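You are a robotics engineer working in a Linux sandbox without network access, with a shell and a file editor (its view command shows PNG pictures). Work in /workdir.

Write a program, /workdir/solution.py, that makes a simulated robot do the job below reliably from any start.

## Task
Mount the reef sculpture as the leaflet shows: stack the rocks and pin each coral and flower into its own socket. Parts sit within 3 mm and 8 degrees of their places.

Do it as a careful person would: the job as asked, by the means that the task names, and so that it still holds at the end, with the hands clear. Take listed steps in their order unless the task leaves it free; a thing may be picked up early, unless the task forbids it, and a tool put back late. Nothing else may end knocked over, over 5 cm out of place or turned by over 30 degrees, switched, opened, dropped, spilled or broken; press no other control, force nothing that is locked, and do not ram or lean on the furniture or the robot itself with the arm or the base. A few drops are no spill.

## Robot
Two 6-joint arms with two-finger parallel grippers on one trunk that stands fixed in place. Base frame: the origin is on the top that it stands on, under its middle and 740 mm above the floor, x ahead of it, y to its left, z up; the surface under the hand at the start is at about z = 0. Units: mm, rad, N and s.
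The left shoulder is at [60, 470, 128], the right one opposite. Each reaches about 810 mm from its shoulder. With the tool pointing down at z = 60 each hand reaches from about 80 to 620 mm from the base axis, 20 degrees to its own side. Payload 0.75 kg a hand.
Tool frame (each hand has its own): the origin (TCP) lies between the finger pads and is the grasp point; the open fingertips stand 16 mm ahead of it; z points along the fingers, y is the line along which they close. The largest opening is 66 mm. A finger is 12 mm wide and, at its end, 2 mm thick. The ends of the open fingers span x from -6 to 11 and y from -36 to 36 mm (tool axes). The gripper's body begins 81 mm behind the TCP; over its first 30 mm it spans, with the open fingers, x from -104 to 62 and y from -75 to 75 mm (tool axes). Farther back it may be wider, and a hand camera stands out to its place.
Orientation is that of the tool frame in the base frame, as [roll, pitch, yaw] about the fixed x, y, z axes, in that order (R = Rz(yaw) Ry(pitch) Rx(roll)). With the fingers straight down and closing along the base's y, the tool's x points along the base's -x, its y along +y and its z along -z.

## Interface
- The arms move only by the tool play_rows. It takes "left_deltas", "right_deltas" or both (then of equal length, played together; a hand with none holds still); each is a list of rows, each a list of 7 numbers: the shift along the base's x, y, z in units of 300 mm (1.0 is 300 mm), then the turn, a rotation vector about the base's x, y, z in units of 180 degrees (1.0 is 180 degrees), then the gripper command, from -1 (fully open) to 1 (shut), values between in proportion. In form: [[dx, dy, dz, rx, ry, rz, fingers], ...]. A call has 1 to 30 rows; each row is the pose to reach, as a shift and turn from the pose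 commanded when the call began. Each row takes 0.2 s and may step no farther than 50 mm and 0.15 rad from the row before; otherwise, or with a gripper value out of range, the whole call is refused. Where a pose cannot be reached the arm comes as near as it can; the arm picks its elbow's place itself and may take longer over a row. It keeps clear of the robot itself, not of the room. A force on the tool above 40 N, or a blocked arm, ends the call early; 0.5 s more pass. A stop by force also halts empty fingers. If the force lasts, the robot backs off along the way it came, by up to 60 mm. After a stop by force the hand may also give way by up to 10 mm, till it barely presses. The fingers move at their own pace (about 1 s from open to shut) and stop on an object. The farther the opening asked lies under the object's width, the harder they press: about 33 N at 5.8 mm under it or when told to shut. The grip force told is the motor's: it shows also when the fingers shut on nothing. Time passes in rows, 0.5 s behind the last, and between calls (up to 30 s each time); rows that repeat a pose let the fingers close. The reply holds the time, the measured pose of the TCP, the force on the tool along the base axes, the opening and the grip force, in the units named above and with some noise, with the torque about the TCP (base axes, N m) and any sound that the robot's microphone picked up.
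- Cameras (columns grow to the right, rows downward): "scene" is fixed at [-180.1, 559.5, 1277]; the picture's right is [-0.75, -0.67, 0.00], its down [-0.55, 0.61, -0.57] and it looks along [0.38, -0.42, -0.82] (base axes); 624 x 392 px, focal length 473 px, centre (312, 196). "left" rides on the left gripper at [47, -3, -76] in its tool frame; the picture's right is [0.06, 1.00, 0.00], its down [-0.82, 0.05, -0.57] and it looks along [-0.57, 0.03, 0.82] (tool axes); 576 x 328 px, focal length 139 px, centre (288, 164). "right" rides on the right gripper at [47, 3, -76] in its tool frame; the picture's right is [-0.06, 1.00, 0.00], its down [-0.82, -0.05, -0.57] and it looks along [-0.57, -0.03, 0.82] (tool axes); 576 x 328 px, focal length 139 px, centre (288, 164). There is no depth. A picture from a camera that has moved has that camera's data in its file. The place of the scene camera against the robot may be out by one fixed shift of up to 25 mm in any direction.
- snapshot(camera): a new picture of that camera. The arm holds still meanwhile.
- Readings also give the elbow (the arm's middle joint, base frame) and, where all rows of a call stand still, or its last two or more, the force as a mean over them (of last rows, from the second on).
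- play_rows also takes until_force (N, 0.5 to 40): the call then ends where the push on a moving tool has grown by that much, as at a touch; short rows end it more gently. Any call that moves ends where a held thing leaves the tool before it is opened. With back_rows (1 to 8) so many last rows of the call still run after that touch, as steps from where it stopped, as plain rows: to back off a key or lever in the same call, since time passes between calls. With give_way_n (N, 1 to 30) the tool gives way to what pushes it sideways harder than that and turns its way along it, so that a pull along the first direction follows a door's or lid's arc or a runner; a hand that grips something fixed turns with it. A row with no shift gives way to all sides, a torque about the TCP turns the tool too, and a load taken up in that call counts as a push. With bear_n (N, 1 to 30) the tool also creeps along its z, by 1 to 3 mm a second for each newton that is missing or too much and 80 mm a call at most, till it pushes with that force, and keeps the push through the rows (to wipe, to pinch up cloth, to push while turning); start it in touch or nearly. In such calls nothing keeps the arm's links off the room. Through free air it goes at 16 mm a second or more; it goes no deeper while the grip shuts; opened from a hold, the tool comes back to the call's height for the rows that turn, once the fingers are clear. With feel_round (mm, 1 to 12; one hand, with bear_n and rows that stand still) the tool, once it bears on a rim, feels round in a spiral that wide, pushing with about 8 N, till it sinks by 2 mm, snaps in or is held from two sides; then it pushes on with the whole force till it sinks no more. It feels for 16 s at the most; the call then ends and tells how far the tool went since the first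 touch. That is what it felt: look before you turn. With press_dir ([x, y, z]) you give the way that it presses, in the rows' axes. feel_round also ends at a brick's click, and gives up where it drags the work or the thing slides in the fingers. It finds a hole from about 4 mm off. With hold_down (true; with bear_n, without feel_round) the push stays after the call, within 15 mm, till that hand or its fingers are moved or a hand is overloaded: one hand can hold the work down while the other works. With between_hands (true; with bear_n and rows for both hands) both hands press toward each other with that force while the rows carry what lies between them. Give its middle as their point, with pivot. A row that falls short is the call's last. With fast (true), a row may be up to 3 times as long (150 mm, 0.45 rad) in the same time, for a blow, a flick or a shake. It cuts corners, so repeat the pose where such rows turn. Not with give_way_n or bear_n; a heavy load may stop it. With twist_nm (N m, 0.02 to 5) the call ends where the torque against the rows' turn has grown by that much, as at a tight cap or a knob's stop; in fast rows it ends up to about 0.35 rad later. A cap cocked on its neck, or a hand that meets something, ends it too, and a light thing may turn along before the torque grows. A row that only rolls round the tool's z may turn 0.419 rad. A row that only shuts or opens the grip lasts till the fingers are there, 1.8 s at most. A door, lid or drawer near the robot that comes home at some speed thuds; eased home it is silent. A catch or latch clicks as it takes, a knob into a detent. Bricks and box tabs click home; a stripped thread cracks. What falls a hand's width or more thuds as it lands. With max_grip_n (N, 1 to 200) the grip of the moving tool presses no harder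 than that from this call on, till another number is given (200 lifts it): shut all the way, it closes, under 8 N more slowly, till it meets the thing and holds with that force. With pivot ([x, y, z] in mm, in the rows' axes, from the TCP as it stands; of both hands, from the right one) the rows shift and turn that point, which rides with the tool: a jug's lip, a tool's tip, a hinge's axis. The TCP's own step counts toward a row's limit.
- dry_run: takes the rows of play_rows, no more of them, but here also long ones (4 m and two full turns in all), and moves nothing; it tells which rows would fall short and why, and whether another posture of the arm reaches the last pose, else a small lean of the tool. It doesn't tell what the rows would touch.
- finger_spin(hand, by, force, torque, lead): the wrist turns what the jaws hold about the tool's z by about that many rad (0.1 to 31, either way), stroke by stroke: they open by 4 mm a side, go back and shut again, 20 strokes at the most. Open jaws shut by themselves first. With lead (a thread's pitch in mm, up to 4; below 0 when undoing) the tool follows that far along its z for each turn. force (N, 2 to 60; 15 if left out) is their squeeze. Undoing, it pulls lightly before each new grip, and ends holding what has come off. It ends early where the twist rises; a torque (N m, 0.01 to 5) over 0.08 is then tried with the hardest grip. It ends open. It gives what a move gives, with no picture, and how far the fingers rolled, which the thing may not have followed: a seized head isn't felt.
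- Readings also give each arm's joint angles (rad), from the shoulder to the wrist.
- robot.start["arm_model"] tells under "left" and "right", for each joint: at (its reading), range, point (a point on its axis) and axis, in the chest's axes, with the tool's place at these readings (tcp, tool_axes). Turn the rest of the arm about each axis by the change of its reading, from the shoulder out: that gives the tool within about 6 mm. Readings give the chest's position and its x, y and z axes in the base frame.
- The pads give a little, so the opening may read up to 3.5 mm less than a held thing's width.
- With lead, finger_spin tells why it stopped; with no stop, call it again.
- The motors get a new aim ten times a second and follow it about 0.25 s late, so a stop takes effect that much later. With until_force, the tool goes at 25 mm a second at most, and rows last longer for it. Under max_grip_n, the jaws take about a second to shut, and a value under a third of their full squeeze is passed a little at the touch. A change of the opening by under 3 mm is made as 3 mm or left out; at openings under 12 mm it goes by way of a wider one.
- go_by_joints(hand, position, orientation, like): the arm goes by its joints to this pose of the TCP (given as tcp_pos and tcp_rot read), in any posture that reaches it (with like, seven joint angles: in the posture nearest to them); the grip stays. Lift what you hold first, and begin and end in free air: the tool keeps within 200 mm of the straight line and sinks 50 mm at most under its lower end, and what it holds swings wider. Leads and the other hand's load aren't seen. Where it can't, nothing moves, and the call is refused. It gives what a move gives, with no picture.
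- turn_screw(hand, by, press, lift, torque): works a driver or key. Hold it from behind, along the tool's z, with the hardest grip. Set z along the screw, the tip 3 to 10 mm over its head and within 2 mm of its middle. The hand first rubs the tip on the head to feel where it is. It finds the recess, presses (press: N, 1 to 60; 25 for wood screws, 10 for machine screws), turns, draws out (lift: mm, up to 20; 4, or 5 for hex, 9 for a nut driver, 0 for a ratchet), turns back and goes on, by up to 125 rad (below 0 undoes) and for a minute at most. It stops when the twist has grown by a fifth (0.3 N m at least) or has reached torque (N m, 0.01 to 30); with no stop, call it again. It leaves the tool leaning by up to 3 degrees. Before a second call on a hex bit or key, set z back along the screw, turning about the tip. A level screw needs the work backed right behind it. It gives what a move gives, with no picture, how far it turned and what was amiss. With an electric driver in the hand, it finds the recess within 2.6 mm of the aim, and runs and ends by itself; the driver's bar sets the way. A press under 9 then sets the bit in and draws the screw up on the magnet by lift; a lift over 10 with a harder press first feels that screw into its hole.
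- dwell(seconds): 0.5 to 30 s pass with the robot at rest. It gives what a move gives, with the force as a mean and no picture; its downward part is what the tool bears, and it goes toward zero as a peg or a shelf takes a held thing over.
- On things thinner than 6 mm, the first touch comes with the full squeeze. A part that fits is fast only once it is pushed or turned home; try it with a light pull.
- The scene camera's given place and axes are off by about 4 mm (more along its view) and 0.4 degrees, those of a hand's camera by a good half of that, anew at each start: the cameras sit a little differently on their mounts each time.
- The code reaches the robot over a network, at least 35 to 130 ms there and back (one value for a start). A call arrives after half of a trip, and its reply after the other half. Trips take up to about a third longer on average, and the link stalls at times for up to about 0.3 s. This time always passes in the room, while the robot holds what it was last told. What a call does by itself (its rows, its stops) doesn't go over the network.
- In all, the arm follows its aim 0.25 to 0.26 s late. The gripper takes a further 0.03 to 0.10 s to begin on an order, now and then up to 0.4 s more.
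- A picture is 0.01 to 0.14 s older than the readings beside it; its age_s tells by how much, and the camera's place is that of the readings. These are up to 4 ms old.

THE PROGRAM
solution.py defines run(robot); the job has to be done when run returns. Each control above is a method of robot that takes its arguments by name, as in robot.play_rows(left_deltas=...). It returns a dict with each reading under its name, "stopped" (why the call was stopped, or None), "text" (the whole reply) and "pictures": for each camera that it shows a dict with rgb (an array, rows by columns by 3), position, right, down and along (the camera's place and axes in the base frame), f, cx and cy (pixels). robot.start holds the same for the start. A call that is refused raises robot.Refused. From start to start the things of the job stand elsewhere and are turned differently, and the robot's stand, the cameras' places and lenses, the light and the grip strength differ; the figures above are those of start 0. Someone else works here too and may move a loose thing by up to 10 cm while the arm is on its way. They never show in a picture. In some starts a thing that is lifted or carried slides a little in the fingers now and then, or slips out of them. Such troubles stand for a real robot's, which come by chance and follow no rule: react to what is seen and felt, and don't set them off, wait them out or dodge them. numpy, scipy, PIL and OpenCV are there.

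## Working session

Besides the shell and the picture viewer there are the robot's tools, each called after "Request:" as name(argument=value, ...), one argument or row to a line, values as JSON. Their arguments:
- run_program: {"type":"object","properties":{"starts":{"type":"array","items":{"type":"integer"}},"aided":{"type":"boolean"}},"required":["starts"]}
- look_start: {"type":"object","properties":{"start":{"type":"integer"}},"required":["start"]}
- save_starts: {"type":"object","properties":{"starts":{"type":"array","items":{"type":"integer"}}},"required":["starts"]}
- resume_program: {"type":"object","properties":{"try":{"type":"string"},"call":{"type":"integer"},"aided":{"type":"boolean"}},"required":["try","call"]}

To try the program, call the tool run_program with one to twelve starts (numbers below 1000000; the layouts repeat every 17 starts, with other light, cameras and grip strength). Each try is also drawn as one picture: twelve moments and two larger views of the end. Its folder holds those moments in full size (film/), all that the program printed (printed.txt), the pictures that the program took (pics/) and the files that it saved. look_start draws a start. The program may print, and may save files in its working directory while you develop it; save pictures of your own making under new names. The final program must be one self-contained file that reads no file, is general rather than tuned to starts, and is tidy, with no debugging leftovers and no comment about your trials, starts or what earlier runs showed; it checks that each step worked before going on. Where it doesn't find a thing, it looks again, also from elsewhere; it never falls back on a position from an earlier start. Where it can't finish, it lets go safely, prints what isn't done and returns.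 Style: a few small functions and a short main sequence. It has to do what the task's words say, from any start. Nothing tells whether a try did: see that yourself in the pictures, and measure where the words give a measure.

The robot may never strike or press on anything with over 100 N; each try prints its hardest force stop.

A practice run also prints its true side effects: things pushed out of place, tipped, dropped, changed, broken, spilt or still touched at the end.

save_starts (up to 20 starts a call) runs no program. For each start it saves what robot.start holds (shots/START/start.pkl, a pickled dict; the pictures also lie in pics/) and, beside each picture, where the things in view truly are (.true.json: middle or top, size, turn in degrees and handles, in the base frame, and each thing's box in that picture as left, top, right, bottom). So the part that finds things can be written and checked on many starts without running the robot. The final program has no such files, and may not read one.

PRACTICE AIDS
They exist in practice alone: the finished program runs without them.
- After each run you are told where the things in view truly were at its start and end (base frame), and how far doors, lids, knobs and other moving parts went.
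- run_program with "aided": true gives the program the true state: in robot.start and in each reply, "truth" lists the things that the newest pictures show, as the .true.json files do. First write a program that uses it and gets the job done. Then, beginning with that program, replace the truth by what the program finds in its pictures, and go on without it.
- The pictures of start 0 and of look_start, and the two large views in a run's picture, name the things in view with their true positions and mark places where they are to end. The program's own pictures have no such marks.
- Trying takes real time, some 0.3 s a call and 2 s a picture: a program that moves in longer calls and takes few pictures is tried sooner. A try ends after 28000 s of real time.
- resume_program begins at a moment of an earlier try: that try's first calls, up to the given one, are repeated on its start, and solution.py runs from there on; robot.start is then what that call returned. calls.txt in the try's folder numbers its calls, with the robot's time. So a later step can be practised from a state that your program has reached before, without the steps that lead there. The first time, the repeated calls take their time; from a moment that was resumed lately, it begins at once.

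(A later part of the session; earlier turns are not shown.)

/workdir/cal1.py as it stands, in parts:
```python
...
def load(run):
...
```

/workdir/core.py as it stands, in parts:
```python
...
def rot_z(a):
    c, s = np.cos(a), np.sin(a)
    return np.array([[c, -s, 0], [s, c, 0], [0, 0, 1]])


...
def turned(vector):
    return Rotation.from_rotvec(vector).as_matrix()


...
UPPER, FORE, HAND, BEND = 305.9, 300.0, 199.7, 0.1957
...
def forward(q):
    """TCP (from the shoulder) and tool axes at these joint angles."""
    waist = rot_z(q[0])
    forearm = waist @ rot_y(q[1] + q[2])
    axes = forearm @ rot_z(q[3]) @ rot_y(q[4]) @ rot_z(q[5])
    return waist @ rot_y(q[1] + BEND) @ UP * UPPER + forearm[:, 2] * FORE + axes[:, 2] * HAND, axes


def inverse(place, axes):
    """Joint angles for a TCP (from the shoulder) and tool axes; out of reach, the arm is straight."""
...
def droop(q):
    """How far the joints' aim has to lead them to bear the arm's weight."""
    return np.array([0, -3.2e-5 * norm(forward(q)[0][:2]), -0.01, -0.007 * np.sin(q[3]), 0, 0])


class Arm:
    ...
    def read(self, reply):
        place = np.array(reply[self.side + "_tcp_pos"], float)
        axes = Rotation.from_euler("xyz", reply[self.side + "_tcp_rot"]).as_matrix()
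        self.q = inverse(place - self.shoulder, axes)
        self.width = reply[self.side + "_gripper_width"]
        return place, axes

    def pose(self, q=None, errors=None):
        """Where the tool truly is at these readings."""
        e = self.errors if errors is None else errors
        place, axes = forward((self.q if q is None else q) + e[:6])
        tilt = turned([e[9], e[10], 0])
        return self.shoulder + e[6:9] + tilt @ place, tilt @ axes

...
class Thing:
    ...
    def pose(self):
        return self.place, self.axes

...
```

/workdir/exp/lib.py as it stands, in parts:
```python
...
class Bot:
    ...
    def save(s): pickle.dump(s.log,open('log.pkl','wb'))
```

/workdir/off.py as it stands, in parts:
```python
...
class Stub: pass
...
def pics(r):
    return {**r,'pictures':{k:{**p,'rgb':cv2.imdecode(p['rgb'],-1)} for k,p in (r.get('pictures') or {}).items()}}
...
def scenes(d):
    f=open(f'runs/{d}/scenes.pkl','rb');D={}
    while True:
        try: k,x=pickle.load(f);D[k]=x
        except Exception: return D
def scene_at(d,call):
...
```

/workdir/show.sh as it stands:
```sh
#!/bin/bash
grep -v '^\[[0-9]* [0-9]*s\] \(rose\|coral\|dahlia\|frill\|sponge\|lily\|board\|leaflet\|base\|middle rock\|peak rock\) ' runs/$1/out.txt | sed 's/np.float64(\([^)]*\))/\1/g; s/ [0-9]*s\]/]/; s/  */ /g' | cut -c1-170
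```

Request:
run_program(
  starts=[0,2,4,9,14,15],
  aided=true,
)

```text
start 0: the program ran to its end; ended at 1616 s after 1061 calls; force stops 0; side effects: none; picture: runs/016_start0/film.png
truly, at the start (base frame, mm): reef base middle [350.0, -40.0, 27.0], turned -90.0 degrees; middle rock middle [445.0, 250.0, 46.0], turned -84.0 degrees; peak rock middle [245.0, 185.0, 39.0], turned -90.0 degrees; pinned rose middle [245.0, -415.0, 24.0], turned -121.0 degrees; pinned tube sponge middle [245.0, 335.0, 32.0], turned 51.0 degrees; pinned dahlia middle [584.0, -311.0, 19.0], turned 13.0 degrees; pinned branch coral middle [325.0, 260.0, 27.0], turned -43.0 degrees; pinned lettuce coral middle [470.0, -415.0, 27.0], turned -58.0 degrees; pinned rose middle [320.0, -340.0, 24.0], turned -27.0 degrees; pinned tube sponge middle [395.0, -265.0, 32.0], turned 67.0 degrees; pinned dahlia middle [316.0, 485.0, 16.0], turned 0.0 degrees; pinned lettuce coral middle [159.0, 337.0, 20.0], turned 156.0 degrees; pinned branch coral middle [661.0, -406.0, 20.0], turned 110.0 degrees; pinned lettuce coral middle [220.0, -475.0, 20.0], turned 76.0 degrees; pinned rose middle [185.0, -333.0, 17.0], turned 77.0 degrees; pinned branch coral middle [427.0, 451.0, 20.0], turned -103.0 degrees
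truly, at the end (base frame, mm): reef base middle [350.0, -40.0, 27.0], turned -90.0 degrees; middle rock middle [350.0, -41.0, 68.0], turned -90.0 degrees; peak rock middle [351.0, -41.0, 94.0], turned -90.0 degrees; pinned rose middle [350.0, -105.0, 79.0], turned -61.0 degrees; pinned tube sponge middle [403.0, 50.0, 54.0], turned 27.0 degrees; pinned dahlia middle [393.0, -4.0, 81.0], turned -36.0 degrees; pinned branch coral middle [394.0, -76.0, 82.0], turned -14.0 degrees; pinned lettuce coral middle [436.0, -74.0, 49.0], turned 70.0 degrees; pinned rose middle [265.0, -74.0, 46.0], turned -47.0 degrees; pinned tube sponge middle [297.0, -130.0, 54.0], turned 77.0 degrees; pinned dahlia middle [350.0, 71.0, 48.0], turned -6.0 degrees; pinned lettuce coral middle [297.0, 50.0, 49.0], turned -95.0 degrees; pinned branch coral middle [403.0, -130.0, 49.0], turned 180.0 degrees; pinned lettuce coral middle [306.0, -77.0, 82.0], turned -126.0 degrees; pinned rose middle [306.0, -5.0, 79.0], turned -94.0 degrees; pinned branch coral middle [264.0, -6.0, 49.0], turned -115.0 degrees
[1059 1609s]       covered 0.0 False
[1059 1609s]       covered 0.0 False
The sculpture is mounted.

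start 2: the program ran to its end; ended at 2754 s after 1931 calls; force stops 1, the hardest at 43 N; side effects: none; picture: runs/016_start2/film.png
truly, at the start (base frame, mm): reef base middle [350.0, -40.0, 27.0], turned -90.0 degrees; middle rock middle [445.0, 250.0, 46.0], turned -84.0 degrees; peak rock middle [245.0, 185.0, 39.0], turned -90.0 degrees; pinned rose middle [264.0, -552.0, 17.0], turned 178.0 degrees; pinned tube sponge middle [157.0, 372.0, 25.0], turned -156.0 degrees; pinned dahlia middle [395.0, -340.0, 26.0], turned 114.0 degrees; pinned branch coral middle [305.0, 472.0, 20.0], turned -121.0 degrees; pinned lettuce coral middle [470.0, -415.0, 27.0], turned -58.0 degrees; pinned rose middle [536.0, -542.0, 17.0], turned -75.0 degrees; pinned tube sponge middle [585.0, -369.0, 25.0], turned 126.0 degrees; pinned dahlia middle [215.0, 436.0, 19.0], turned 109.0 degrees; pinned lettuce coral middle [245.0, 260.0, 27.0], turned 98.0 degrees; pinned branch coral middle [328.0, -515.0, 20.0], turned 94.0 degrees; pinned lettuce coral middle [201.0, -512.0, 20.0], turned 136.0 degrees; pinned rose middle [440.0, -548.0, 17.0], turned -142.0 degrees; pinned branch coral middle [398.0, 400.0, 10.0], turned 171.0 degrees
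truly, at the end (base frame, mm): reef base middle [350.0, -40.0, 27.0], turned -90.0 degrees; middle rock middle [350.0, -41.0, 68.0], turned -90.0 degrees; peak rock middle [350.0, -41.0, 94.0], turned -96.0 degrees; pinned rose middle [350.0, -104.0, 79.0], turned -93.0 degrees; pinned tube sponge middle [403.0, 50.0, 54.0], turned -24.0 degrees; pinned dahlia middle [388.0, -5.0, 87.0], turned 162.0 degrees; pinned branch coral middle [264.0, -5.0, 49.0], turned -133.0 degrees; pinned lettuce coral middle [306.0, -76.0, 82.0], turned -39.0 degrees; pinned rose middle [435.0, -6.0, 46.0], turned -28.0 degrees; pinned tube sponge middle [297.0, -130.0, 54.0], turned 174.0 degrees; pinned dahlia middle [350.0, 71.0, 48.0], turned -62.0 degrees; pinned lettuce coral middle [297.0, 50.0, 49.0], turned 56.0 degrees; pinned branch coral middle [403.0, -130.0, 49.0], turned 154.0 degrees; pinned lettuce coral middle [435.0, -74.0, 49.0], turned 155.0 degrees; pinned rose middle [264.0, -74.0, 46.0], turned -63.0 degrees; pinned branch coral middle [394.0, -76.0, 82.0], turned 21.0 degrees
[1921 2738s]       fit dahlia 0.78 [ 3.5 -4.1  1.6] [-8.1 -4.7  5.9]
[1929 2749s] TROUBLE the fingers do not get to the dahlia
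Not mounted: dahlia

start 4: the program ran to its end; ended at 2460 s after 1699 calls; force stops 0; side effects: none; picture: runs/016_start4/film.png
truly, at the start (base frame, mm): reef base middle [350.0, 60.0, 27.0], turned -90.0 degrees; middle rock middle [445.0, 350.0, 46.0], turned -84.0 degrees; peak rock middle [245.0, 285.0, 39.0], turned -90.0 degrees; pinned rose middle [245.0, -315.0, 24.0], turned -121.0 degrees; pinned tube sponge middle [161.0, 382.0, 25.0], turned 33.0 degrees; pinned dahlia middle [406.0, -453.0, 19.0], turned -152.0 degrees; pinned branch coral middle [485.0, 506.0, 20.0], turned -7.0 degrees; pinned lettuce coral middle [641.0, -427.0, 20.0], turned -154.0 degrees; pinned rose middle [91.0, -340.0, 17.0], turned 165.0 degrees; pinned tube sponge middle [395.0, -165.0, 32.0], turned 67.0 degrees; pinned dahlia middle [297.0, 546.0, 19.0], turned 63.0 degrees; pinned lettuce coral middle [245.0, 360.0, 27.0], turned 98.0 degrees; pinned branch coral middle [504.0, -77.0, 20.0], turned -89.0 degrees; pinned lettuce coral middle [320.0, -315.0, 27.0], turned 20.0 degrees; pinned rose middle [98.0, -277.0, 17.0], turned -136.0 degrees; pinned branch coral middle [502.0, 181.0, 20.0], turned 143.0 degrees
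truly, at the end (base frame, mm): reef base middle [350.0, 60.0, 27.0], turned -90.0 degrees; middle rock middle [350.0, 60.0, 68.0], turned -91.0 degrees; peak rock middle [350.0, 61.0, 94.0], turned -91.0 degrees; pinned rose middle [436.0, 94.0, 46.0], turned 56.0 degrees; pinned tube sponge middle [403.0, 150.0, 54.0], turned -21.0 degrees; pinned dahlia middle [350.0, -51.0, 48.0], turned -132.0 degrees; pinned branch coral middle [264.0, 94.0, 49.0], turned -86.0 degrees; pinned lettuce coral middle [306.0, 25.0, 82.0], turned -123.0 degrees; pinned rose middle [264.0, 26.0, 46.0], turned -106.0 degrees; pinned tube sponge middle [297.0, -29.0, 54.0], turned 106.0 degrees; pinned dahlia middle [350.0, 171.0, 48.0], turned -27.0 degrees; pinned lettuce coral middle [297.0, 150.0, 49.0], turned 80.0 degrees; pinned branch coral middle [403.0, -30.0, 49.0], turned -59.0 degrees; pinned lettuce coral middle [426.0, 12.0, 53.0], turned -19.0 degrees; pinned rose middle [307.0, 97.0, 79.0], turned 145.0 degrees; pinned branch coral middle [393.0, 24.0, 82.0], turned 122.0 degrees
[1697 2454s] examined frill True [425.2  30.2  45.3] 64 -100
[1697 2454s] TROUBLE the frill cannot be gripped where it is
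Not mounted: frill, lily

start 9: the program ran to its end; ended at 2149 s after 1410 calls; force stops 0; side effects: none; picture: runs/016_start9/film.png
truly, at the start (base frame, mm): reef base middle [350.0, -40.0, 27.0], turned -90.0 degrees; middle rock middle [445.0, 250.0, 46.0], turned -84.0 degrees; peak rock middle [245.0, 185.0, 39.0], turned -90.0 degrees; pinned rose middle [245.0, -415.0, 24.0], turned -121.0 degrees; pinned tube sponge middle [165.0, 292.0, 25.0], turned 11.0 degrees; pinned dahlia middle [610.0, -293.0, 19.0], turned 51.0 degrees; pinned branch coral middle [325.0, 260.0, 27.0], turned -43.0 degrees; pinned lettuce coral middle [586.0, -362.0, 20.0], turned 13.0 degrees; pinned rose middle [320.0, -340.0, 24.0], turned -27.0 degrees; pinned tube sponge middle [395.0, -265.0, 32.0], turned 67.0 degrees; pinned dahlia middle [252.0, 493.0, 12.0], turned 84.0 degrees; pinned lettuce coral middle [245.0, 260.0, 27.0], turned 98.0 degrees; pinned branch coral middle [502.0, -179.0, 20.0], turned -103.0 degrees; pinned lettuce coral middle [397.0, -545.0, 20.0], turned -100.0 degrees; pinned rose middle [123.0, -301.0, 17.0], turned 132.0 degrees; pinned branch coral middle [325.0, 335.0, 27.0], turned -90.0 degrees
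truly, at the end (base frame, mm): reef base middle [350.0, -40.0, 27.0], turned -90.0 degrees; middle rock middle [350.0, -41.0, 68.0], turned -90.0 degrees; peak rock middle [351.0, -41.0, 94.0], turned -89.0 degrees; pinned rose middle [264.0, -74.0, 46.0], turned 108.0 degrees; pinned tube sponge middle [403.0, 50.0, 54.0], turned -49.0 degrees; pinned dahlia middle [394.0, -5.0, 81.0], turned 25.0 degrees; pinned branch coral middle [394.0, -76.0, 82.0], turned -74.0 degrees; pinned lettuce coral middle [307.0, -76.0, 82.0], turned 42.0 degrees; pinned rose middle [435.0, -6.0, 46.0], turned -47.0 degrees; pinned tube sponge middle [297.0, -130.0, 54.0], turned 86.0 degrees; pinned dahlia middle [350.0, 71.0, 48.0], turned 85.0 degrees; pinned lettuce coral middle [297.0, 50.0, 49.0], turned 51.0 degrees; pinned branch coral middle [403.0, -130.0, 49.0], turned -73.0 degrees; pinned lettuce coral middle [436.0, -74.0, 49.0], turned -154.0 degrees; pinned rose middle [306.0, -5.0, 79.0], turned -79.0 degrees; pinned branch coral middle [264.0, -6.0, 49.0], turned -143.0 degrees
[1408 2141s]       covered 0.0 False
[1408 2141s]       covered 0.0 False
The sculpture is mounted.

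start 14: the program ran to its end; ended at 2275 s after 1639 calls; force stops 0; side effects: none; picture: runs/016_start14/film.png
truly, at the start (base frame, mm): reef base middle [350.0, -40.0, 27.0], turned -90.0 degrees; middle rock middle [445.0, 250.0, 46.0], turned -84.0 degrees; peak rock middle [245.0, 185.0, 39.0], turned -90.0 degrees; pinned rose middle [170.0, -392.0, 17.0], turned -25.0 degrees; pinned tube sponge middle [114.0, 322.0, 25.0], turned -171.0 degrees; pinned dahlia middle [395.0, -340.0, 26.0], turned 114.0 degrees; pinned branch coral middle [219.0, 400.0, 10.0], turned 56.0 degrees; pinned lettuce coral middle [621.0, -307.0, 20.0], turned -89.0 degrees; pinned rose middle [502.0, -206.0, 17.0], turned 92.0 degrees; pinned tube sponge middle [540.0, -408.0, 11.0], turned 75.0 degrees; pinned dahlia middle [325.0, 185.0, 26.0], turned 4.0 degrees; pinned lettuce coral middle [245.0, 260.0, 27.0], turned 98.0 degrees; pinned branch coral middle [469.0, -540.0, 20.0], turned -167.0 degrees; pinned lettuce coral middle [226.0, -504.0, 20.0], turned 1.0 degrees; pinned rose middle [245.0, -340.0, 24.0], turned -168.0 degrees; pinned branch coral middle [426.0, 519.0, 20.0], turned 126.0 degrees
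truly, at the end (base frame, mm): reef base middle [350.0, -40.0, 27.0], turned -90.0 degrees; middle rock middle [350.0, -40.0, 68.0], turned -91.0 degrees; peak rock middle [350.0, -41.0, 94.0], turned -91.0 degrees; pinned rose middle [170.0, -392.0, 17.0], turned -25.0 degrees; pinned tube sponge middle [403.0, 50.0, 54.0], turned -51.0 degrees; pinned dahlia middle [394.0, -5.0, 81.0], turned 143.0 degrees; pinned branch coral middle [393.0, -77.0, 82.0], turned 75.0 degrees; pinned lettuce coral middle [435.0, -74.0, 49.0], turned 1.0 degrees; pinned rose middle [424.0, -12.0, 52.0], turned 12.0 degrees; pinned tube sponge middle [297.0, -130.0, 54.0], turned -126.0 degrees; pinned dahlia middle [350.0, 71.0, 48.0], turned -26.0 degrees; pinned lettuce coral middle [297.0, 50.0, 49.0], turned 58.0 degrees; pinned branch coral middle [403.0, -130.0, 49.0], turned -37.0 degrees; pinned lettuce coral middle [305.0, -75.0, 82.0], turned -150.0 degrees; pinned rose middle [526.0, 24.0, 11.0], turned -127.0 degrees; pinned branch coral middle [264.0, -5.0, 49.0], turned 45.0 degrees
right joints
[1637 2272s] TROUBLE the right arm cannot take that posture
Not mounted: rose, rose

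start 15: the program ran to its end; ended at 1756 s after 1156 calls; force stops 0; side effects: none; picture: runs/016_start15/film.png
truly, at the start (base frame, mm): reef base middle [350.0, -40.0, 27.0], turned -90.0 degrees; middle rock middle [445.0, 250.0, 46.0], turned -84.0 degrees; peak rock middle [245.0, 185.0, 39.0], turned -90.0 degrees; pinned rose middle [331.0, -522.0, 17.0], turned 67.0 degrees; pinned tube sponge middle [245.0, 335.0, 32.0], turned 51.0 degrees; pinned dahlia middle [395.0, -340.0, 26.0], turned 114.0 degrees; pinned branch coral middle [325.0, 260.0, 27.0], turned -43.0 degrees; pinned lettuce coral middle [547.0, -539.0, 20.0], turned -174.0 degrees; pinned rose middle [61.0, -326.0, 17.0], turned 84.0 degrees; pinned tube sponge middle [626.0, -326.0, 25.0], turned -24.0 degrees; pinned dahlia middle [325.0, 185.0, 26.0], turned 4.0 degrees; pinned lettuce coral middle [128.0, 338.0, 20.0], turned 97.0 degrees; pinned branch coral middle [292.0, -534.0, 10.0], turned -104.0 degrees; pinned lettuce coral middle [582.0, -407.0, 20.0], turned -124.0 degrees; pinned rose middle [184.0, -285.0, 17.0], turned 149.0 degrees; pinned branch coral middle [362.0, 433.0, 20.0], turned -14.0 degrees
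truly, at the end (base frame, mm): reef base middle [350.0, -40.0, 27.0], turned -90.0 degrees; middle rock middle [350.0, -39.0, 68.0], turned -90.0 degrees; peak rock middle [349.0, -39.0, 94.0], turned -90.0 degrees; pinned rose middle [305.0, -4.0, 79.0], turned -37.0 degrees; pinned tube sponge middle [403.0, 50.0, 54.0], turned -29.0 degrees; pinned dahlia middle [350.0, -151.0, 48.0], turned 164.0 degrees; pinned branch coral middle [394.0, -75.0, 82.0], turned -74.0 degrees; pinned lettuce coral middle [306.0, -76.0, 82.0], turned -84.0 degrees; pinned rose middle [436.0, -5.0, 46.0], turned -178.0 degrees; pinned tube sponge middle [297.0, -130.0, 54.0], turned -5.0 degrees; pinned dahlia middle [350.0, 71.0, 48.0], turned -36.0 degrees; pinned lettuce coral middle [297.0, 50.0, 49.0], turned -112.0 degrees; pinned branch coral middle [403.0, -130.0, 49.0], turned 111.0 degrees; pinned lettuce coral middle [435.0, -75.0, 49.0], turned 45.0 degrees; pinned rose middle [265.0, -74.0, 46.0], turned 177.0 degrees; pinned branch coral middle [265.0, -6.0, 49.0], turned -55.0 degrees
[1154 1748s]       covered 0.0 False
[1154 1748s]       covered 0.0 False
The sculpture is mounted.
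```

View /workdir/runs/016_start0/film.png

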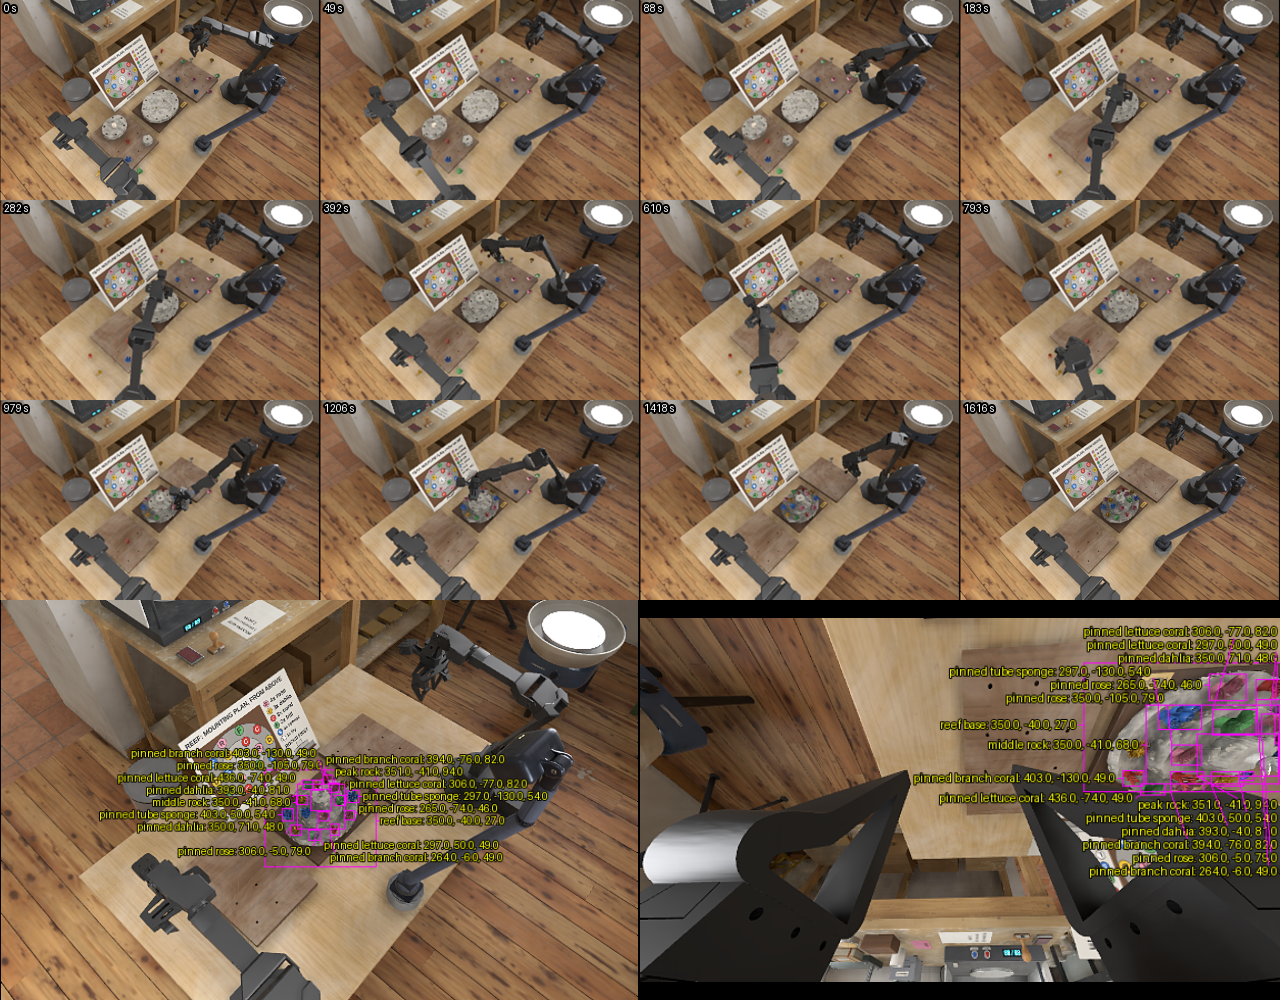

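```bash
cd /workdir; cp -r src old/src_016; for s in 0 9 15 2 4 14; do echo "== $s  overs $(grep -c '      over' runs/016_start$s/out.txt)"; ./show.sh 016_start$s | grep 'TROUBLE\|lay \|short' | cut -c1-130; done
```

```text
== 0  overs 27
[403] TROUBLE the dahlia is not where it was
[703] lay 6.24 [215.8 127.3 22.9] [-0.5 -0.9 -0.2]
== 9  overs 24
[269] TROUBLE the frill is not where it was
[388] lay 5.7 [ 127.8 -109.9 22.5] [-0.9 -0.3 -0.2]
[992] TROUBLE the right arm was stopped: stopped in row 6 (right hand): the held thing left the tool; the commanded pose is now th
[1102] TROUBLE the lily is not where it was
[1211] TROUBLE the lily is not where it was
== 15  overs 20
[521] lay 4.89 [ 183.8 -141.3 21.7] [-0.2 1. -0.2]
[535] TROUBLE the rose is not where it was
[680] TROUBLE the coral is not where it was
[798] lay 6.23 [ 70.4 130.8 22.9] [ 0.9 -0.3 -0.2]
== 2  overs 42
[270] TROUBLE the right arm was stopped: stopped in row 14 (right hand): the force on the tool passed its limit at 43 N (the readi
[506] TROUBLE the sponge does not sit right
[620] TROUBLE the fingers do not get to the sponge
[735] TROUBLE the fingers do not get to the sponge
[1360] lay 5.12 [197.2 149.9 24.4] [-0.5 -0.9 -0.2]
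[1457] TROUBLE out of place: rose
[1563] TROUBLE the rose cannot be gripped where it is
[1812] TROUBLE out of place: dahlia
[1929] TROUBLE the fingers do not get to the dahlia
== 4  overs 28
[201] lay 5.97 [90.7 56.2 2.5] [ 0.4 -0.7 0.5]
[328] TROUBLE the frill does not sit right
[434] TROUBLE the frill cannot be gripped where it is
[541] TROUBLE the frill cannot be gripped where it is
[1132] TROUBLE the rose is not where it was
[1250] lay 4.73 [ 120.4 -112.6 21.7] [-0.9 -0.3 -0.2]
[1381] TROUBLE the lily does not sit right
[1485] TROUBLE the frill cannot be gripped where it is
[1590] TROUBLE the frill cannot be gripped where it is
[1697] TROUBLE the frill cannot be gripped where it is
== 14  overs 24
[242] TROUBLE the rose does not sit right
[409] short can: row 1 (row 1: the arm is stretched; short by 0.0 mm and 0.07 rad)
[689] short can: row 22 (row 22: the arm would meet the robot's body; short by 17.0 mm and 0.0 rad)
[692] short can: row 5 (row 5: the arm would meet the robot's body; short by 3.0 mm and 0.0 rad)
[694] short can: row 2 (row 2: the arm would meet the robot's body; short by 3.0 mm and 0.0 rad)
[696] short can: row 2 (row 2: the arm would meet the robot's body; short by 5.0 mm and 0.0 rad)
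[697] TROUBLE the right arm cannot take that posture
[801] TROUBLE the right arm was stopped: None
[908] short can: row 23 (row 23: the arm would meet the robot's body; short by 12.0 mm and 0.0 rad)
[909] TROUBLE the right arm cannot take that posture
[1067] lay 7.05 [162.4 -61.2 2.7] [-0.7 -0.6 0.4]
[1228] TROUBLE the rose cannot be gripped where it is
[1335] TROUBLE the rose cannot be gripped where it is
[1440] TROUBLE the rose cannot be gripped where it is
[1629] short can: row 22 (row 22: the arm would meet the robot's body; short by 16.0 mm and 0.0 rad)
[1632] short can: row 5 (row 5: the arm would meet the robot's body; short by 4.0 mm and 0.0 rad)
[1634] short can: row 2 (row 2: the arm would meet the robot's body; short by 5.0 mm and 0.0 rad)
[1636] short can: row 1 (row 1: the arm would meet the robot's body; short by 3.0 mm and 0.017 rad)
[1637] TROUBLE the right arm cannot take that posture
```

```bash
cd /workdir && cat > seg.sh <<'EOF'
#!/bin/bash
./show.sh $1 | awk -F'[][]' -v a=$2 -v b=$3 '$2+0>=a && $2+0<=b' | grep -v "${4:- fit }"
EOF
chmod +x seg.sh; echo 4; ./seg.sh 016_start4 262 328; echo 14; ./seg.sh 016_start14 196 242; echo 2; ./seg.sh 016_start2 440 506
```

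```text
4
[266] at grip [-0.2 -0.4 -0. ]
[270] hold [ 0.3 -0.5 -1.1] [ 0.5 0.4 -0.2] 32.1
[270] seat plan -3.02 (0.17453292519943295, 6.0)
[272] hold [ 0.4 -0.4 0.5] [ 0.4 0.1 -0.1] 32.1
[272] ring True [ 0.2 -0.1 0. ]
[277] hold [ 1.2 0. -1.2] [ 0.3 -0.8 -0.1] 32.0
[277] ring False None
[281] over (0, 0) [ 1. 0.4 20.6]
[284] hold [3.8 0.6 3.3] [ 0.1 0.1 -0.1] 32.0
[287] over (0, 0) [ 0.3 0.4 16. ]
[289] then [0.5 1.1 7.1]
[291] in [-0.6 -0.5 2. ]
[294] hold [-1.6 -0.2 1.2] [ 0.1 1.7 -0. ] 32.0
[297] over (2.5, 0) [ 1.1 2.4 23.7]
[300] hold [4.2 0.5 6.2] [ 0.2 0.3 -0.1] 32.0
[304] over (-2.5, 0) [ 0.2 1.3 21.2]
[307] hold [1.8 0.3 5.8] [-0. 0.7 0. ] 32.0
[314] over (0, 2.5) [ 0.7 0.2 12.4]
[316] then [0.7 1.2 8. ]
[318] in [ 0.5 0. -3.5]
[322] seated frill False [ -0.1 -1.9 -11.9]
[328] seated frill False [-4. -3.6 -4.4]
[328] TROUBLE the frill does not sit right
14
[199] at grip [-0.1 -0. 0.2]
[203] hold [ 0.7 0.4 -0.2] [ 0.4 -0.9 -0.1] 31.8
[203] seat plan 4.65 (0.17453292519943295, 0.0)
[205] hold [ 0. -0.2 -0.3] [ 0.3 0.4 -0.1] 31.8
[205] ring True [-0.1 -0. 0. ]
[209] hold [ 0.8 0. -0.2] [ 0.3 -0.9 -0.1] 31.8
[209] ring False None
[215] over (0, 0) [ 0.1 -0.1 18.1]
[218] hold [3.1 0.3 1.6] [ 0.3 -1.3 -0.1] 31.8
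[223] over (0, 0) [ 0.5 -0.4 18.8]
[226] hold [3.8 0.4 2.3] [ 0.3 -2.4 -0.1] 31.8
[228] over (2.5, 0) [ 0.3 0.3 15.5]
[230] then [ 0.1 -0.5 4.8]
[232] in [ 0.4 -0.1 4.7]
[236] seated rose False [ 0.2 0.1 -7.1]
[242] seated rose False [-0. 1.2 -0.9]
[242] TROUBLE the rose does not sit right
2
[443] seated coral True [0. 0. 0.4]
[443] ===== sponge base [ 52.9 90. -13. ]
[450] sponge [(0.83, 0)]
[450] examined sponge True [162.8 369.4 0.2] 0 178
[450] grip sponge left score 6.17 pick 4.72 hold 0.0
[458] at grip [0.7 0.1 0.1]
[462] hold [-1.3 0.8 -0.9] [0.1 2.4 0. ] 31.5
[462] seat plan 5.06 (4.71238898038469, 0.0)
[464] hold [-0.4 1.3 0. ] [0.1 2. 0. ] 31.5
[464] ring True [-0.5 -0. 0. ]
[468] hold [-0.2 1. 0.7] [0. 1.6 0. ] 31.5
[468] ring False None
[471] over (0, 0) [ 0.3 -0.2 18. ]
[474] hold [-0. -1.4 1.1] [-0. 1. 0.] 31.5
[478] over (0, 0) [ 0.8 -0.5 18.9]
[481] hold [ 0.2 -2.5 1.6] [-0.1 0.2 0. ] 31.5
[483] over (2.5, 0) [-0.7 0.6 19.7]
[486] hold [ 0.2 -2. 2.1] [-0.1 0.8 0. ] 31.5
[492] over (-2.5, 0) [ 0.3 0.3 16.5]
[494] then [ 0.5 -0.3 4.3]
[496] in [ 0.6 -0.7 -0.4]
[500] seated sponge False [-0. -0.1 -5.8]
[506] seated sponge False [ 0.7 -1.1 0.7]
[506] TROUBLE the sponge does not sit right
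```

```bash
cd /workdir && export OMP_NUM_THREADS=1 OPENBLAS_NUM_THREADS=1 && cat > traj.py <<'EOF'
from off import *
d,lo,hi=sys.argv[1],int(sys.argv[2]),int(sys.argv[3])
S=scene_at(d,lo);c0=max(k for k in scenes(d) if k<=lo);f=open(f'runs/{d}/log.pkl','rb')
for k in range(hi+1):
    n,kw,r=pickle.load(f)
    if k<=c0: continue
    for a in S.arms:
        rows=kw.get(a.side+'_deltas')
        if 'left_tcp_pos' in r: a.read(r)
        if n=='go_by_joints' and kw['hand']==a.side and 'refused' not in r: a.aim=inverse(np.array(kw['position'])-a.shoulder,Rotation.from_euler('xyz',kw['orientation']).as_matrix())
        if rows and 'refused' not in r:
            p,ax=forward(a.aim);R=np.array(rows[-1]);a.aim=inverse(p+R[:3]*300,turned(R[3:6]*np.pi)@ax)
            if k>=lo: print(k,len(rows),'tcp',np.round(a.pose()[0],1),'aim-tcp',np.round(forward(a.aim)[0]-forward(a.q)[0],1),'dq',np.round((a.aim-droop(a.q)-a.q)*1000).astype(int),'F',r[a.side+'_ft_force'],a.width,r['stopped'] or '')
    if k>=lo and n!='play_rows': print(k,n)
EOF
python traj.py 016_start14 205 232;python traj.py 016_start2 464 483
```

```text
205 snapshot
206 5 tcp [434.5 -10.8 103.1] aim-tcp [-1.2  3.3 21.5] dq [  6 -16   9  -4  -6   5] F [7.1, 10.7, 0.9] 31.8 
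207 4 tcp [435.   -9.4  94.2] aim-tcp [-1.7  2.9 24.5] dq [  6 -22  10  -3  -2   5] F [8.0, 11.8, 1.2] 31.8 
208 2 tcp [434.5 -10.1  95.2] aim-tcp [-1.7  3.3 24.9] dq [  7 -22   9  -4  -3   6] F [7.4, 10.4, 0.4] 31.8 
209 snapshot
210 4 tcp [431.6 -11.1  89.9] aim-tcp [ 4.5  1.7 14.5] dq [-5  0  1  1 -9 -6] F [-6.1, -8.6, -1.8] 31.8 
211 4 tcp [435.   -8.2  87.7] aim-tcp [ 3.3 -0.1 11.9] dq [-5  3  3  0  0 -5] F [2.2, 4.7, 1.8] 31.8 
212 4 tcp [434.5 -10.5  84.2] aim-tcp [ 3.3  0.3 11.6] dq [-4  7 -3 -1  4  3] F [2.4, 3.5, 1.4] 31.8 
213 2 tcp [434.7 -10.4  85.5] aim-tcp [ 0.6  6.2 14.8] dq [  5   9 -16   1   0   3] F [-6.1, -8.6, -0.8] 31.8 
214 2 tcp [435.1  -9.2  84.6] aim-tcp [-1.5  3.7  9.2] dq [ 5 12 -6  2  6 -7] F [1.5, 2.5, 1.0] 31.8 
215 2 tcp [434.4  -9.9  85.6] aim-tcp [-0.1  5.8 12.2] dq [ 5  7 -5  2 -6 -8] F [-6.7, -8.7, -2.4] 31.8 
216 snapshot
217 5 tcp [434.3  -9.5  94.9] aim-tcp [ 1.   4.4 27.2] dq [  4 -19  -3  -2  -6  -4] F [-1.2, -1.6, -2.7] 31.8 
218 snapshot
219 4 tcp [432.   -9.8  93.7] aim-tcp [ 3.2 -0.7  9.9] dq [-7  3 10  4 -5 -6] F [0.1, 1.1, 1.5] 31.8 
220 4 tcp [432.6  -9.   92.1] aim-tcp [ 3.2 -1.3  7.1] dq [ -6   1  23   1 -14  -6] F [0.7, 1.3, 1.2] 31.8 
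221 4 tcp [432.8 -11.6  81.9] aim-tcp [ 3.5  0.7 23.7] dq [ -4 -14  -3  -1   4  -4] F [5.8, 8.6, 0.1] 31.8 
222 4 tcp [432.1 -11.3  84.8] aim-tcp [ 0.7  5.3 17.6] dq [  5   6 -20  -2   8   4] F [-5.0, -8.3, -2.1] 31.8 
223 2 tcp [432.7 -10.6  89.9] aim-tcp [-0.1  5.4 14. ] dq [  6  12 -20  -3   8   6] F [-5.9, -8.3, -2.1] 31.8 
224 snapshot
225 5 tcp [432.2 -10.9  96.9] aim-tcp [ 1.3  4.2 15.3] dq [  3   9 -18  -1   6  -7] F [-6.0, -9.2, -2.9] 31.8 
226 snapshot
227 4 tcp [432.8 -11.6  94.8] aim-tcp [ 4.9  2.2 12.7] dq [ -5  13 -17   4   0  -2] F [-7.7, -9.9, -1.7] 31.8 
228 4 tcp [433.1  -9.9  90.3] aim-tcp [ 0.6  4.3 11.1] dq [  3  13 -13   1   3   3] F [-5.3, -7.4, -0.4] 31.8 
229 6 tcp [433.4 -10.2  81.8] aim-tcp [-0.7  2.7 15.3] dq [  3 -11  18   1 -10   3] F [4.5, 4.5, 1.5] 31.8 
230 4 tcp [433.  -10.7  79.6] aim-tcp [-0.6  3.4 14.5] dq [ 3 -6 13  3 -9  4] F [6.6, 6.8, 5.7] 31.8 
231 4 tcp [433.1 -10.5  79.6] aim-tcp [-0.6  3.3 11.5] dq [ 3  0 10  4 -7  5] F [5.4, 7.1, 6.5] 31.8 
232 4 tcp [433.2 -10.3  79.5] aim-tcp [-1.2  2.6 -1.5] dq [  3  19  16   4 -12   5] F [-0.2, -0.4, 10.3] 31.8 
464 snapshot
465 5 tcp [402.1  43.3 117.1] aim-tcp [ 3.2  0.4 21.3] dq [  6 -18   4  -4  -3   3] F [5.8, -6.8, 0.5] 31.5 
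466 4 tcp [402.8  41.8 110.7] aim-tcp [ 3.6  1.3 20.9] dq [  8 -25  17  -4 -12   2] F [6.7, -9.0, 0.5] 31.5 
467 2 tcp [403.9  42.6 109.5] aim-tcp [ 3.   1.3 21.2] dq [  6 -22  10  -2  -3  -7] F [7.2, -8.2, 1.5] 31.5 
468 snapshot
469 4 tcp [403.4  43.9 103.9] aim-tcp [ 3.4  0.4 20.7] dq [  8 -21  12  -9  -8   2] F [6.3, -7.6, 0.8] 31.5 
470 4 tcp [403.3  43.1  98.6] aim-tcp [ 3.5  0.8 11.1] dq [ 7 -1  6 -4 -2 -1] F [3.0, -3.3, 2.2] 31.5 
471 2 tcp [403.8  43.   98.1] aim-tcp [ 0.2 -1.6  9.2] dq [ -3   3   5   2   1 -11] F [1.1, -1.3, 1.3] 31.5 
472 snapshot
473 5 tcp [403.6  43.7 106.1] aim-tcp [ 1.9 -4.1 16.9] dq [-3 -3 -9  2 -1 -8] F [-1.8, 4.0, -2.5] 31.5 
474 snapshot
475 2 tcp [403.6  45.8 103. ] aim-tcp [ 3.5  0.4 20.7] dq [  6 -20   9  -4  -6   0] F [6.0, -8.1, -0.7] 31.5 
476 2 tcp [403.5  46.2 101.8] aim-tcp [ 0.6 -2.8 18.8] dq [ -2 -17  10  -1 -10  -1] F [2.8, -2.7, -1.4] 31.5 
477 2 tcp [402.9  46.9  98.1] aim-tcp [ 1.2 -3.9 11.9] dq [ -3   4  -5  -1   1 -10] F [-2.0, 1.7, 0.2] 31.5 
478 2 tcp [404.3  45.  102.9] aim-tcp [ 1.6 -4.6 12.5] dq [ -3   6 -11  -1   1 -10] F [-4.6, 5.1, -1.3] 31.5 
479 snapshot
480 5 tcp [403.7  45.5 112.1] aim-tcp [ 1.8 -3.7 25.2] dq [ -2 -15 -14  -1   7 -13] F [1.7, -1.4, -2.5] 31.5 
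481 snapshot
482 2 tcp [402.6  46.1 108. ] aim-tcp [ 4.2  0.3 12. ] dq [ 7  2 -2 -3  2 -7] F [4.1, -3.6, 0.7] 31.5 
483 2 tcp [402.7  46.3 108. ] aim-tcp [ 4.8 -0.3  8.2] dq [ 7  8  1 -3 -6  1] F [-2.9, 2.5, -0.1] 31.5 
```

```bash
cd /workdir && export OMP_NUM_THREADS=1 OPENBLAS_NUM_THREADS=1 && cat > fric2.py <<'EOF'
from off import *
import glob
R=[]
for ri,d in enumerate(sys.argv[1:]):
    f=open(f'runs/{d}/log.pkl','rb');r0=Stub();r0.start=pics(pickle.load(f)[2]);arms=[Arm(r0,h) for h in ('left','right')];k=0
    while True:
        try: n,kw,r=pickle.load(f);k+=1
        except Exception: break
        if 'refused' in r or 'left_tcp_pos' not in r: continue
        for ai,a in enumerate(arms):
            rows=kw.get(a.side+'_deltas');q0,aim0=a.q,a.aim;a.read(r)
            if n=='go_by_joints' and kw['hand']==a.side: a.aim=inverse(np.array(kw['position'])-a.shoulder,Rotation.from_euler('xyz',kw['orientation']).as_matrix())
            if rows:
                p,ax=forward(a.aim);W=np.array(rows[-1]);a.aim=inverse(p+W[:3]*300,turned(W[3:6]*np.pi)@ax)
                W=np.array(rows[max(len(rows)-3,0)]);prev=inverse(p+W[:3]*300,turned(W[3:6]*np.pi)@ax)
                if not r['stopped'] and 'out of reach' not in r['text']:
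                    R.append(np.r_[ri,ai,k,len(rows),a.width,q0,a.q,aim0,a.aim,prev,r['time']])
np.save('v/fric.npy',R);print(len(R))
EOF
python fric2.py 014_start{1,4,7} 016_start{0,2,4,9,14,15} && cat > fric3.py <<'EOF'
from off import *
R=np.load('v/fric.npy');run,arm,k,n,w=R[:,:5].T;q0,q,aim0,aim,prev=[R[:,5+6*i:11+6*i] for i in range(5)]
small=(abs(q-q0).max(1)<0.15)&(n>=2)
dq=(aim-q)*1000;mv=(q-q0)*1000
def loads(q):
    p,ax=forward(q);W=rot_z(-q[0]);p=W@p;ax=W@ax;el=UPPER*np.sin(q[1]+BEND);wr=p[0]-HAND*ax[0,2];hand=p[0]-110*ax[0,2]
    return el,wr,hand,ax[0,2],ax[1,2]
Ld=np.array([loads(x) for x in q]);np.save('v/loads.npy',Ld)
for j,x in ((0,Ld[:,2]),(1,Ld[:,2]),(2,Ld[:,2]-Ld[:,0]),(2,Ld[:,2]),(3,q[:,3]),(4,Ld[:,3]),(5,Ld[:,2])):
    print('joint',j);e=np.percentile(x[small],np.linspace(0,100,7))
    for s in (1,-1):
        o=[]
        for a,b in zip(e,e[1:]):
            m=small&(s*mv[:,j]>3)&(x>=a)&(x<=b);v=dq[m,j];o.append(f'{(a+b)/2:6.1f}:{np.median(v):6.1f}±{(np.percentile(v,84)-np.percentile(v,16))/2:4.1f}')
        print('  ',s,*o)
EOF
python fric3.py
```

```text
8964
joint 0
   1  220.5:   2.6± 4.0  347.1:   3.6± 2.5  418.5:   4.0± 2.9  470.9:   4.1± 2.5  522.6:   4.8± 2.3  582.3:   4.9± 1.9
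   -1  220.5:  -3.7± 3.6  347.1:  -3.4± 2.3  418.5:  -4.1± 2.3  470.9:  -4.3± 2.1  522.6:  -4.7± 2.1  582.3:  -5.2± 1.8
joint 1
   1  220.5:  -1.1± 3.8  347.1:  -4.3± 2.9  418.5:  -5.4± 2.6  470.9:  -6.8± 3.1  522.6:  -8.7± 3.5  582.3: -10.3± 6.9
   -1  220.5: -13.2± 5.1  347.1: -23.2± 3.6  418.5: -27.9± 6.0  470.9: -31.1± 3.4  522.6: -35.7± 4.1  582.3: -35.4±13.2
joint 2
   1  197.1:  -0.3± 3.3  270.5:  -1.7± 3.6  291.9:  -2.7± 5.0  305.1:  -2.6± 4.9  318.2:  -3.6± 5.5  338.8:  -5.8± 6.8
   -1  197.1: -14.3± 3.6  270.5: -17.5± 3.6  291.9: -18.3± 5.7  305.1: -19.6± 6.2  318.2: -17.3± 5.9  338.8: -20.5± 7.3
joint 2
   1  220.5:  -0.5± 3.0  347.1:  -1.8± 3.6  418.5:  -1.6± 3.7  470.9:  -2.8± 4.5  522.6:  -4.5± 6.4  582.3:  -7.9± 8.7
   -1  220.5: -16.5± 3.7  347.1: -17.1± 4.8  418.5: -17.8± 4.9  470.9: -18.3± 5.1  522.6: -18.6± 7.4  582.3: -19.0±10.2
joint 3
   1   -0.9:  -2.0± 4.6   -0.3:  -1.2± 3.5   -0.1:  -0.7± 4.1    0.0:  -0.2± 4.1    0.3:   2.3± 5.0    1.0:   4.4± 5.8
   -1   -0.9:  -4.8± 5.8   -0.3:  -1.6± 4.0   -0.1:   0.3± 4.3    0.0:   0.5± 4.3    0.3:   0.8± 4.4    1.0:   1.8± 5.7
joint 4
   1   -0.3:   3.2± 4.2    0.2:   0.2± 5.6    0.3:  -0.7± 4.5    0.4:  -0.9± 4.6    0.4:  -1.0± 4.4    0.6:  -2.6± 4.8
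   -1   -0.3:  -0.3± 3.8    0.2:  -2.2± 5.4    0.3:  -2.8± 4.3    0.4:  -3.0± 4.6    0.4:  -2.9± 5.0    0.6:  -4.2± 5.4
joint 5
   1  220.5:   2.7± 8.1  347.1:   3.3± 6.4  418.5:   2.3± 6.5  470.9:   2.8± 5.6  522.6:   2.7± 4.2  582.3:   3.0± 4.6
   -1  220.5:  -4.5± 7.8  347.1:  -4.0± 6.8  418.5:  -1.9± 6.3  470.9:  -3.6± 5.6  522.6:  -3.2± 4.5  582.3:  -3.7± 4.6
```

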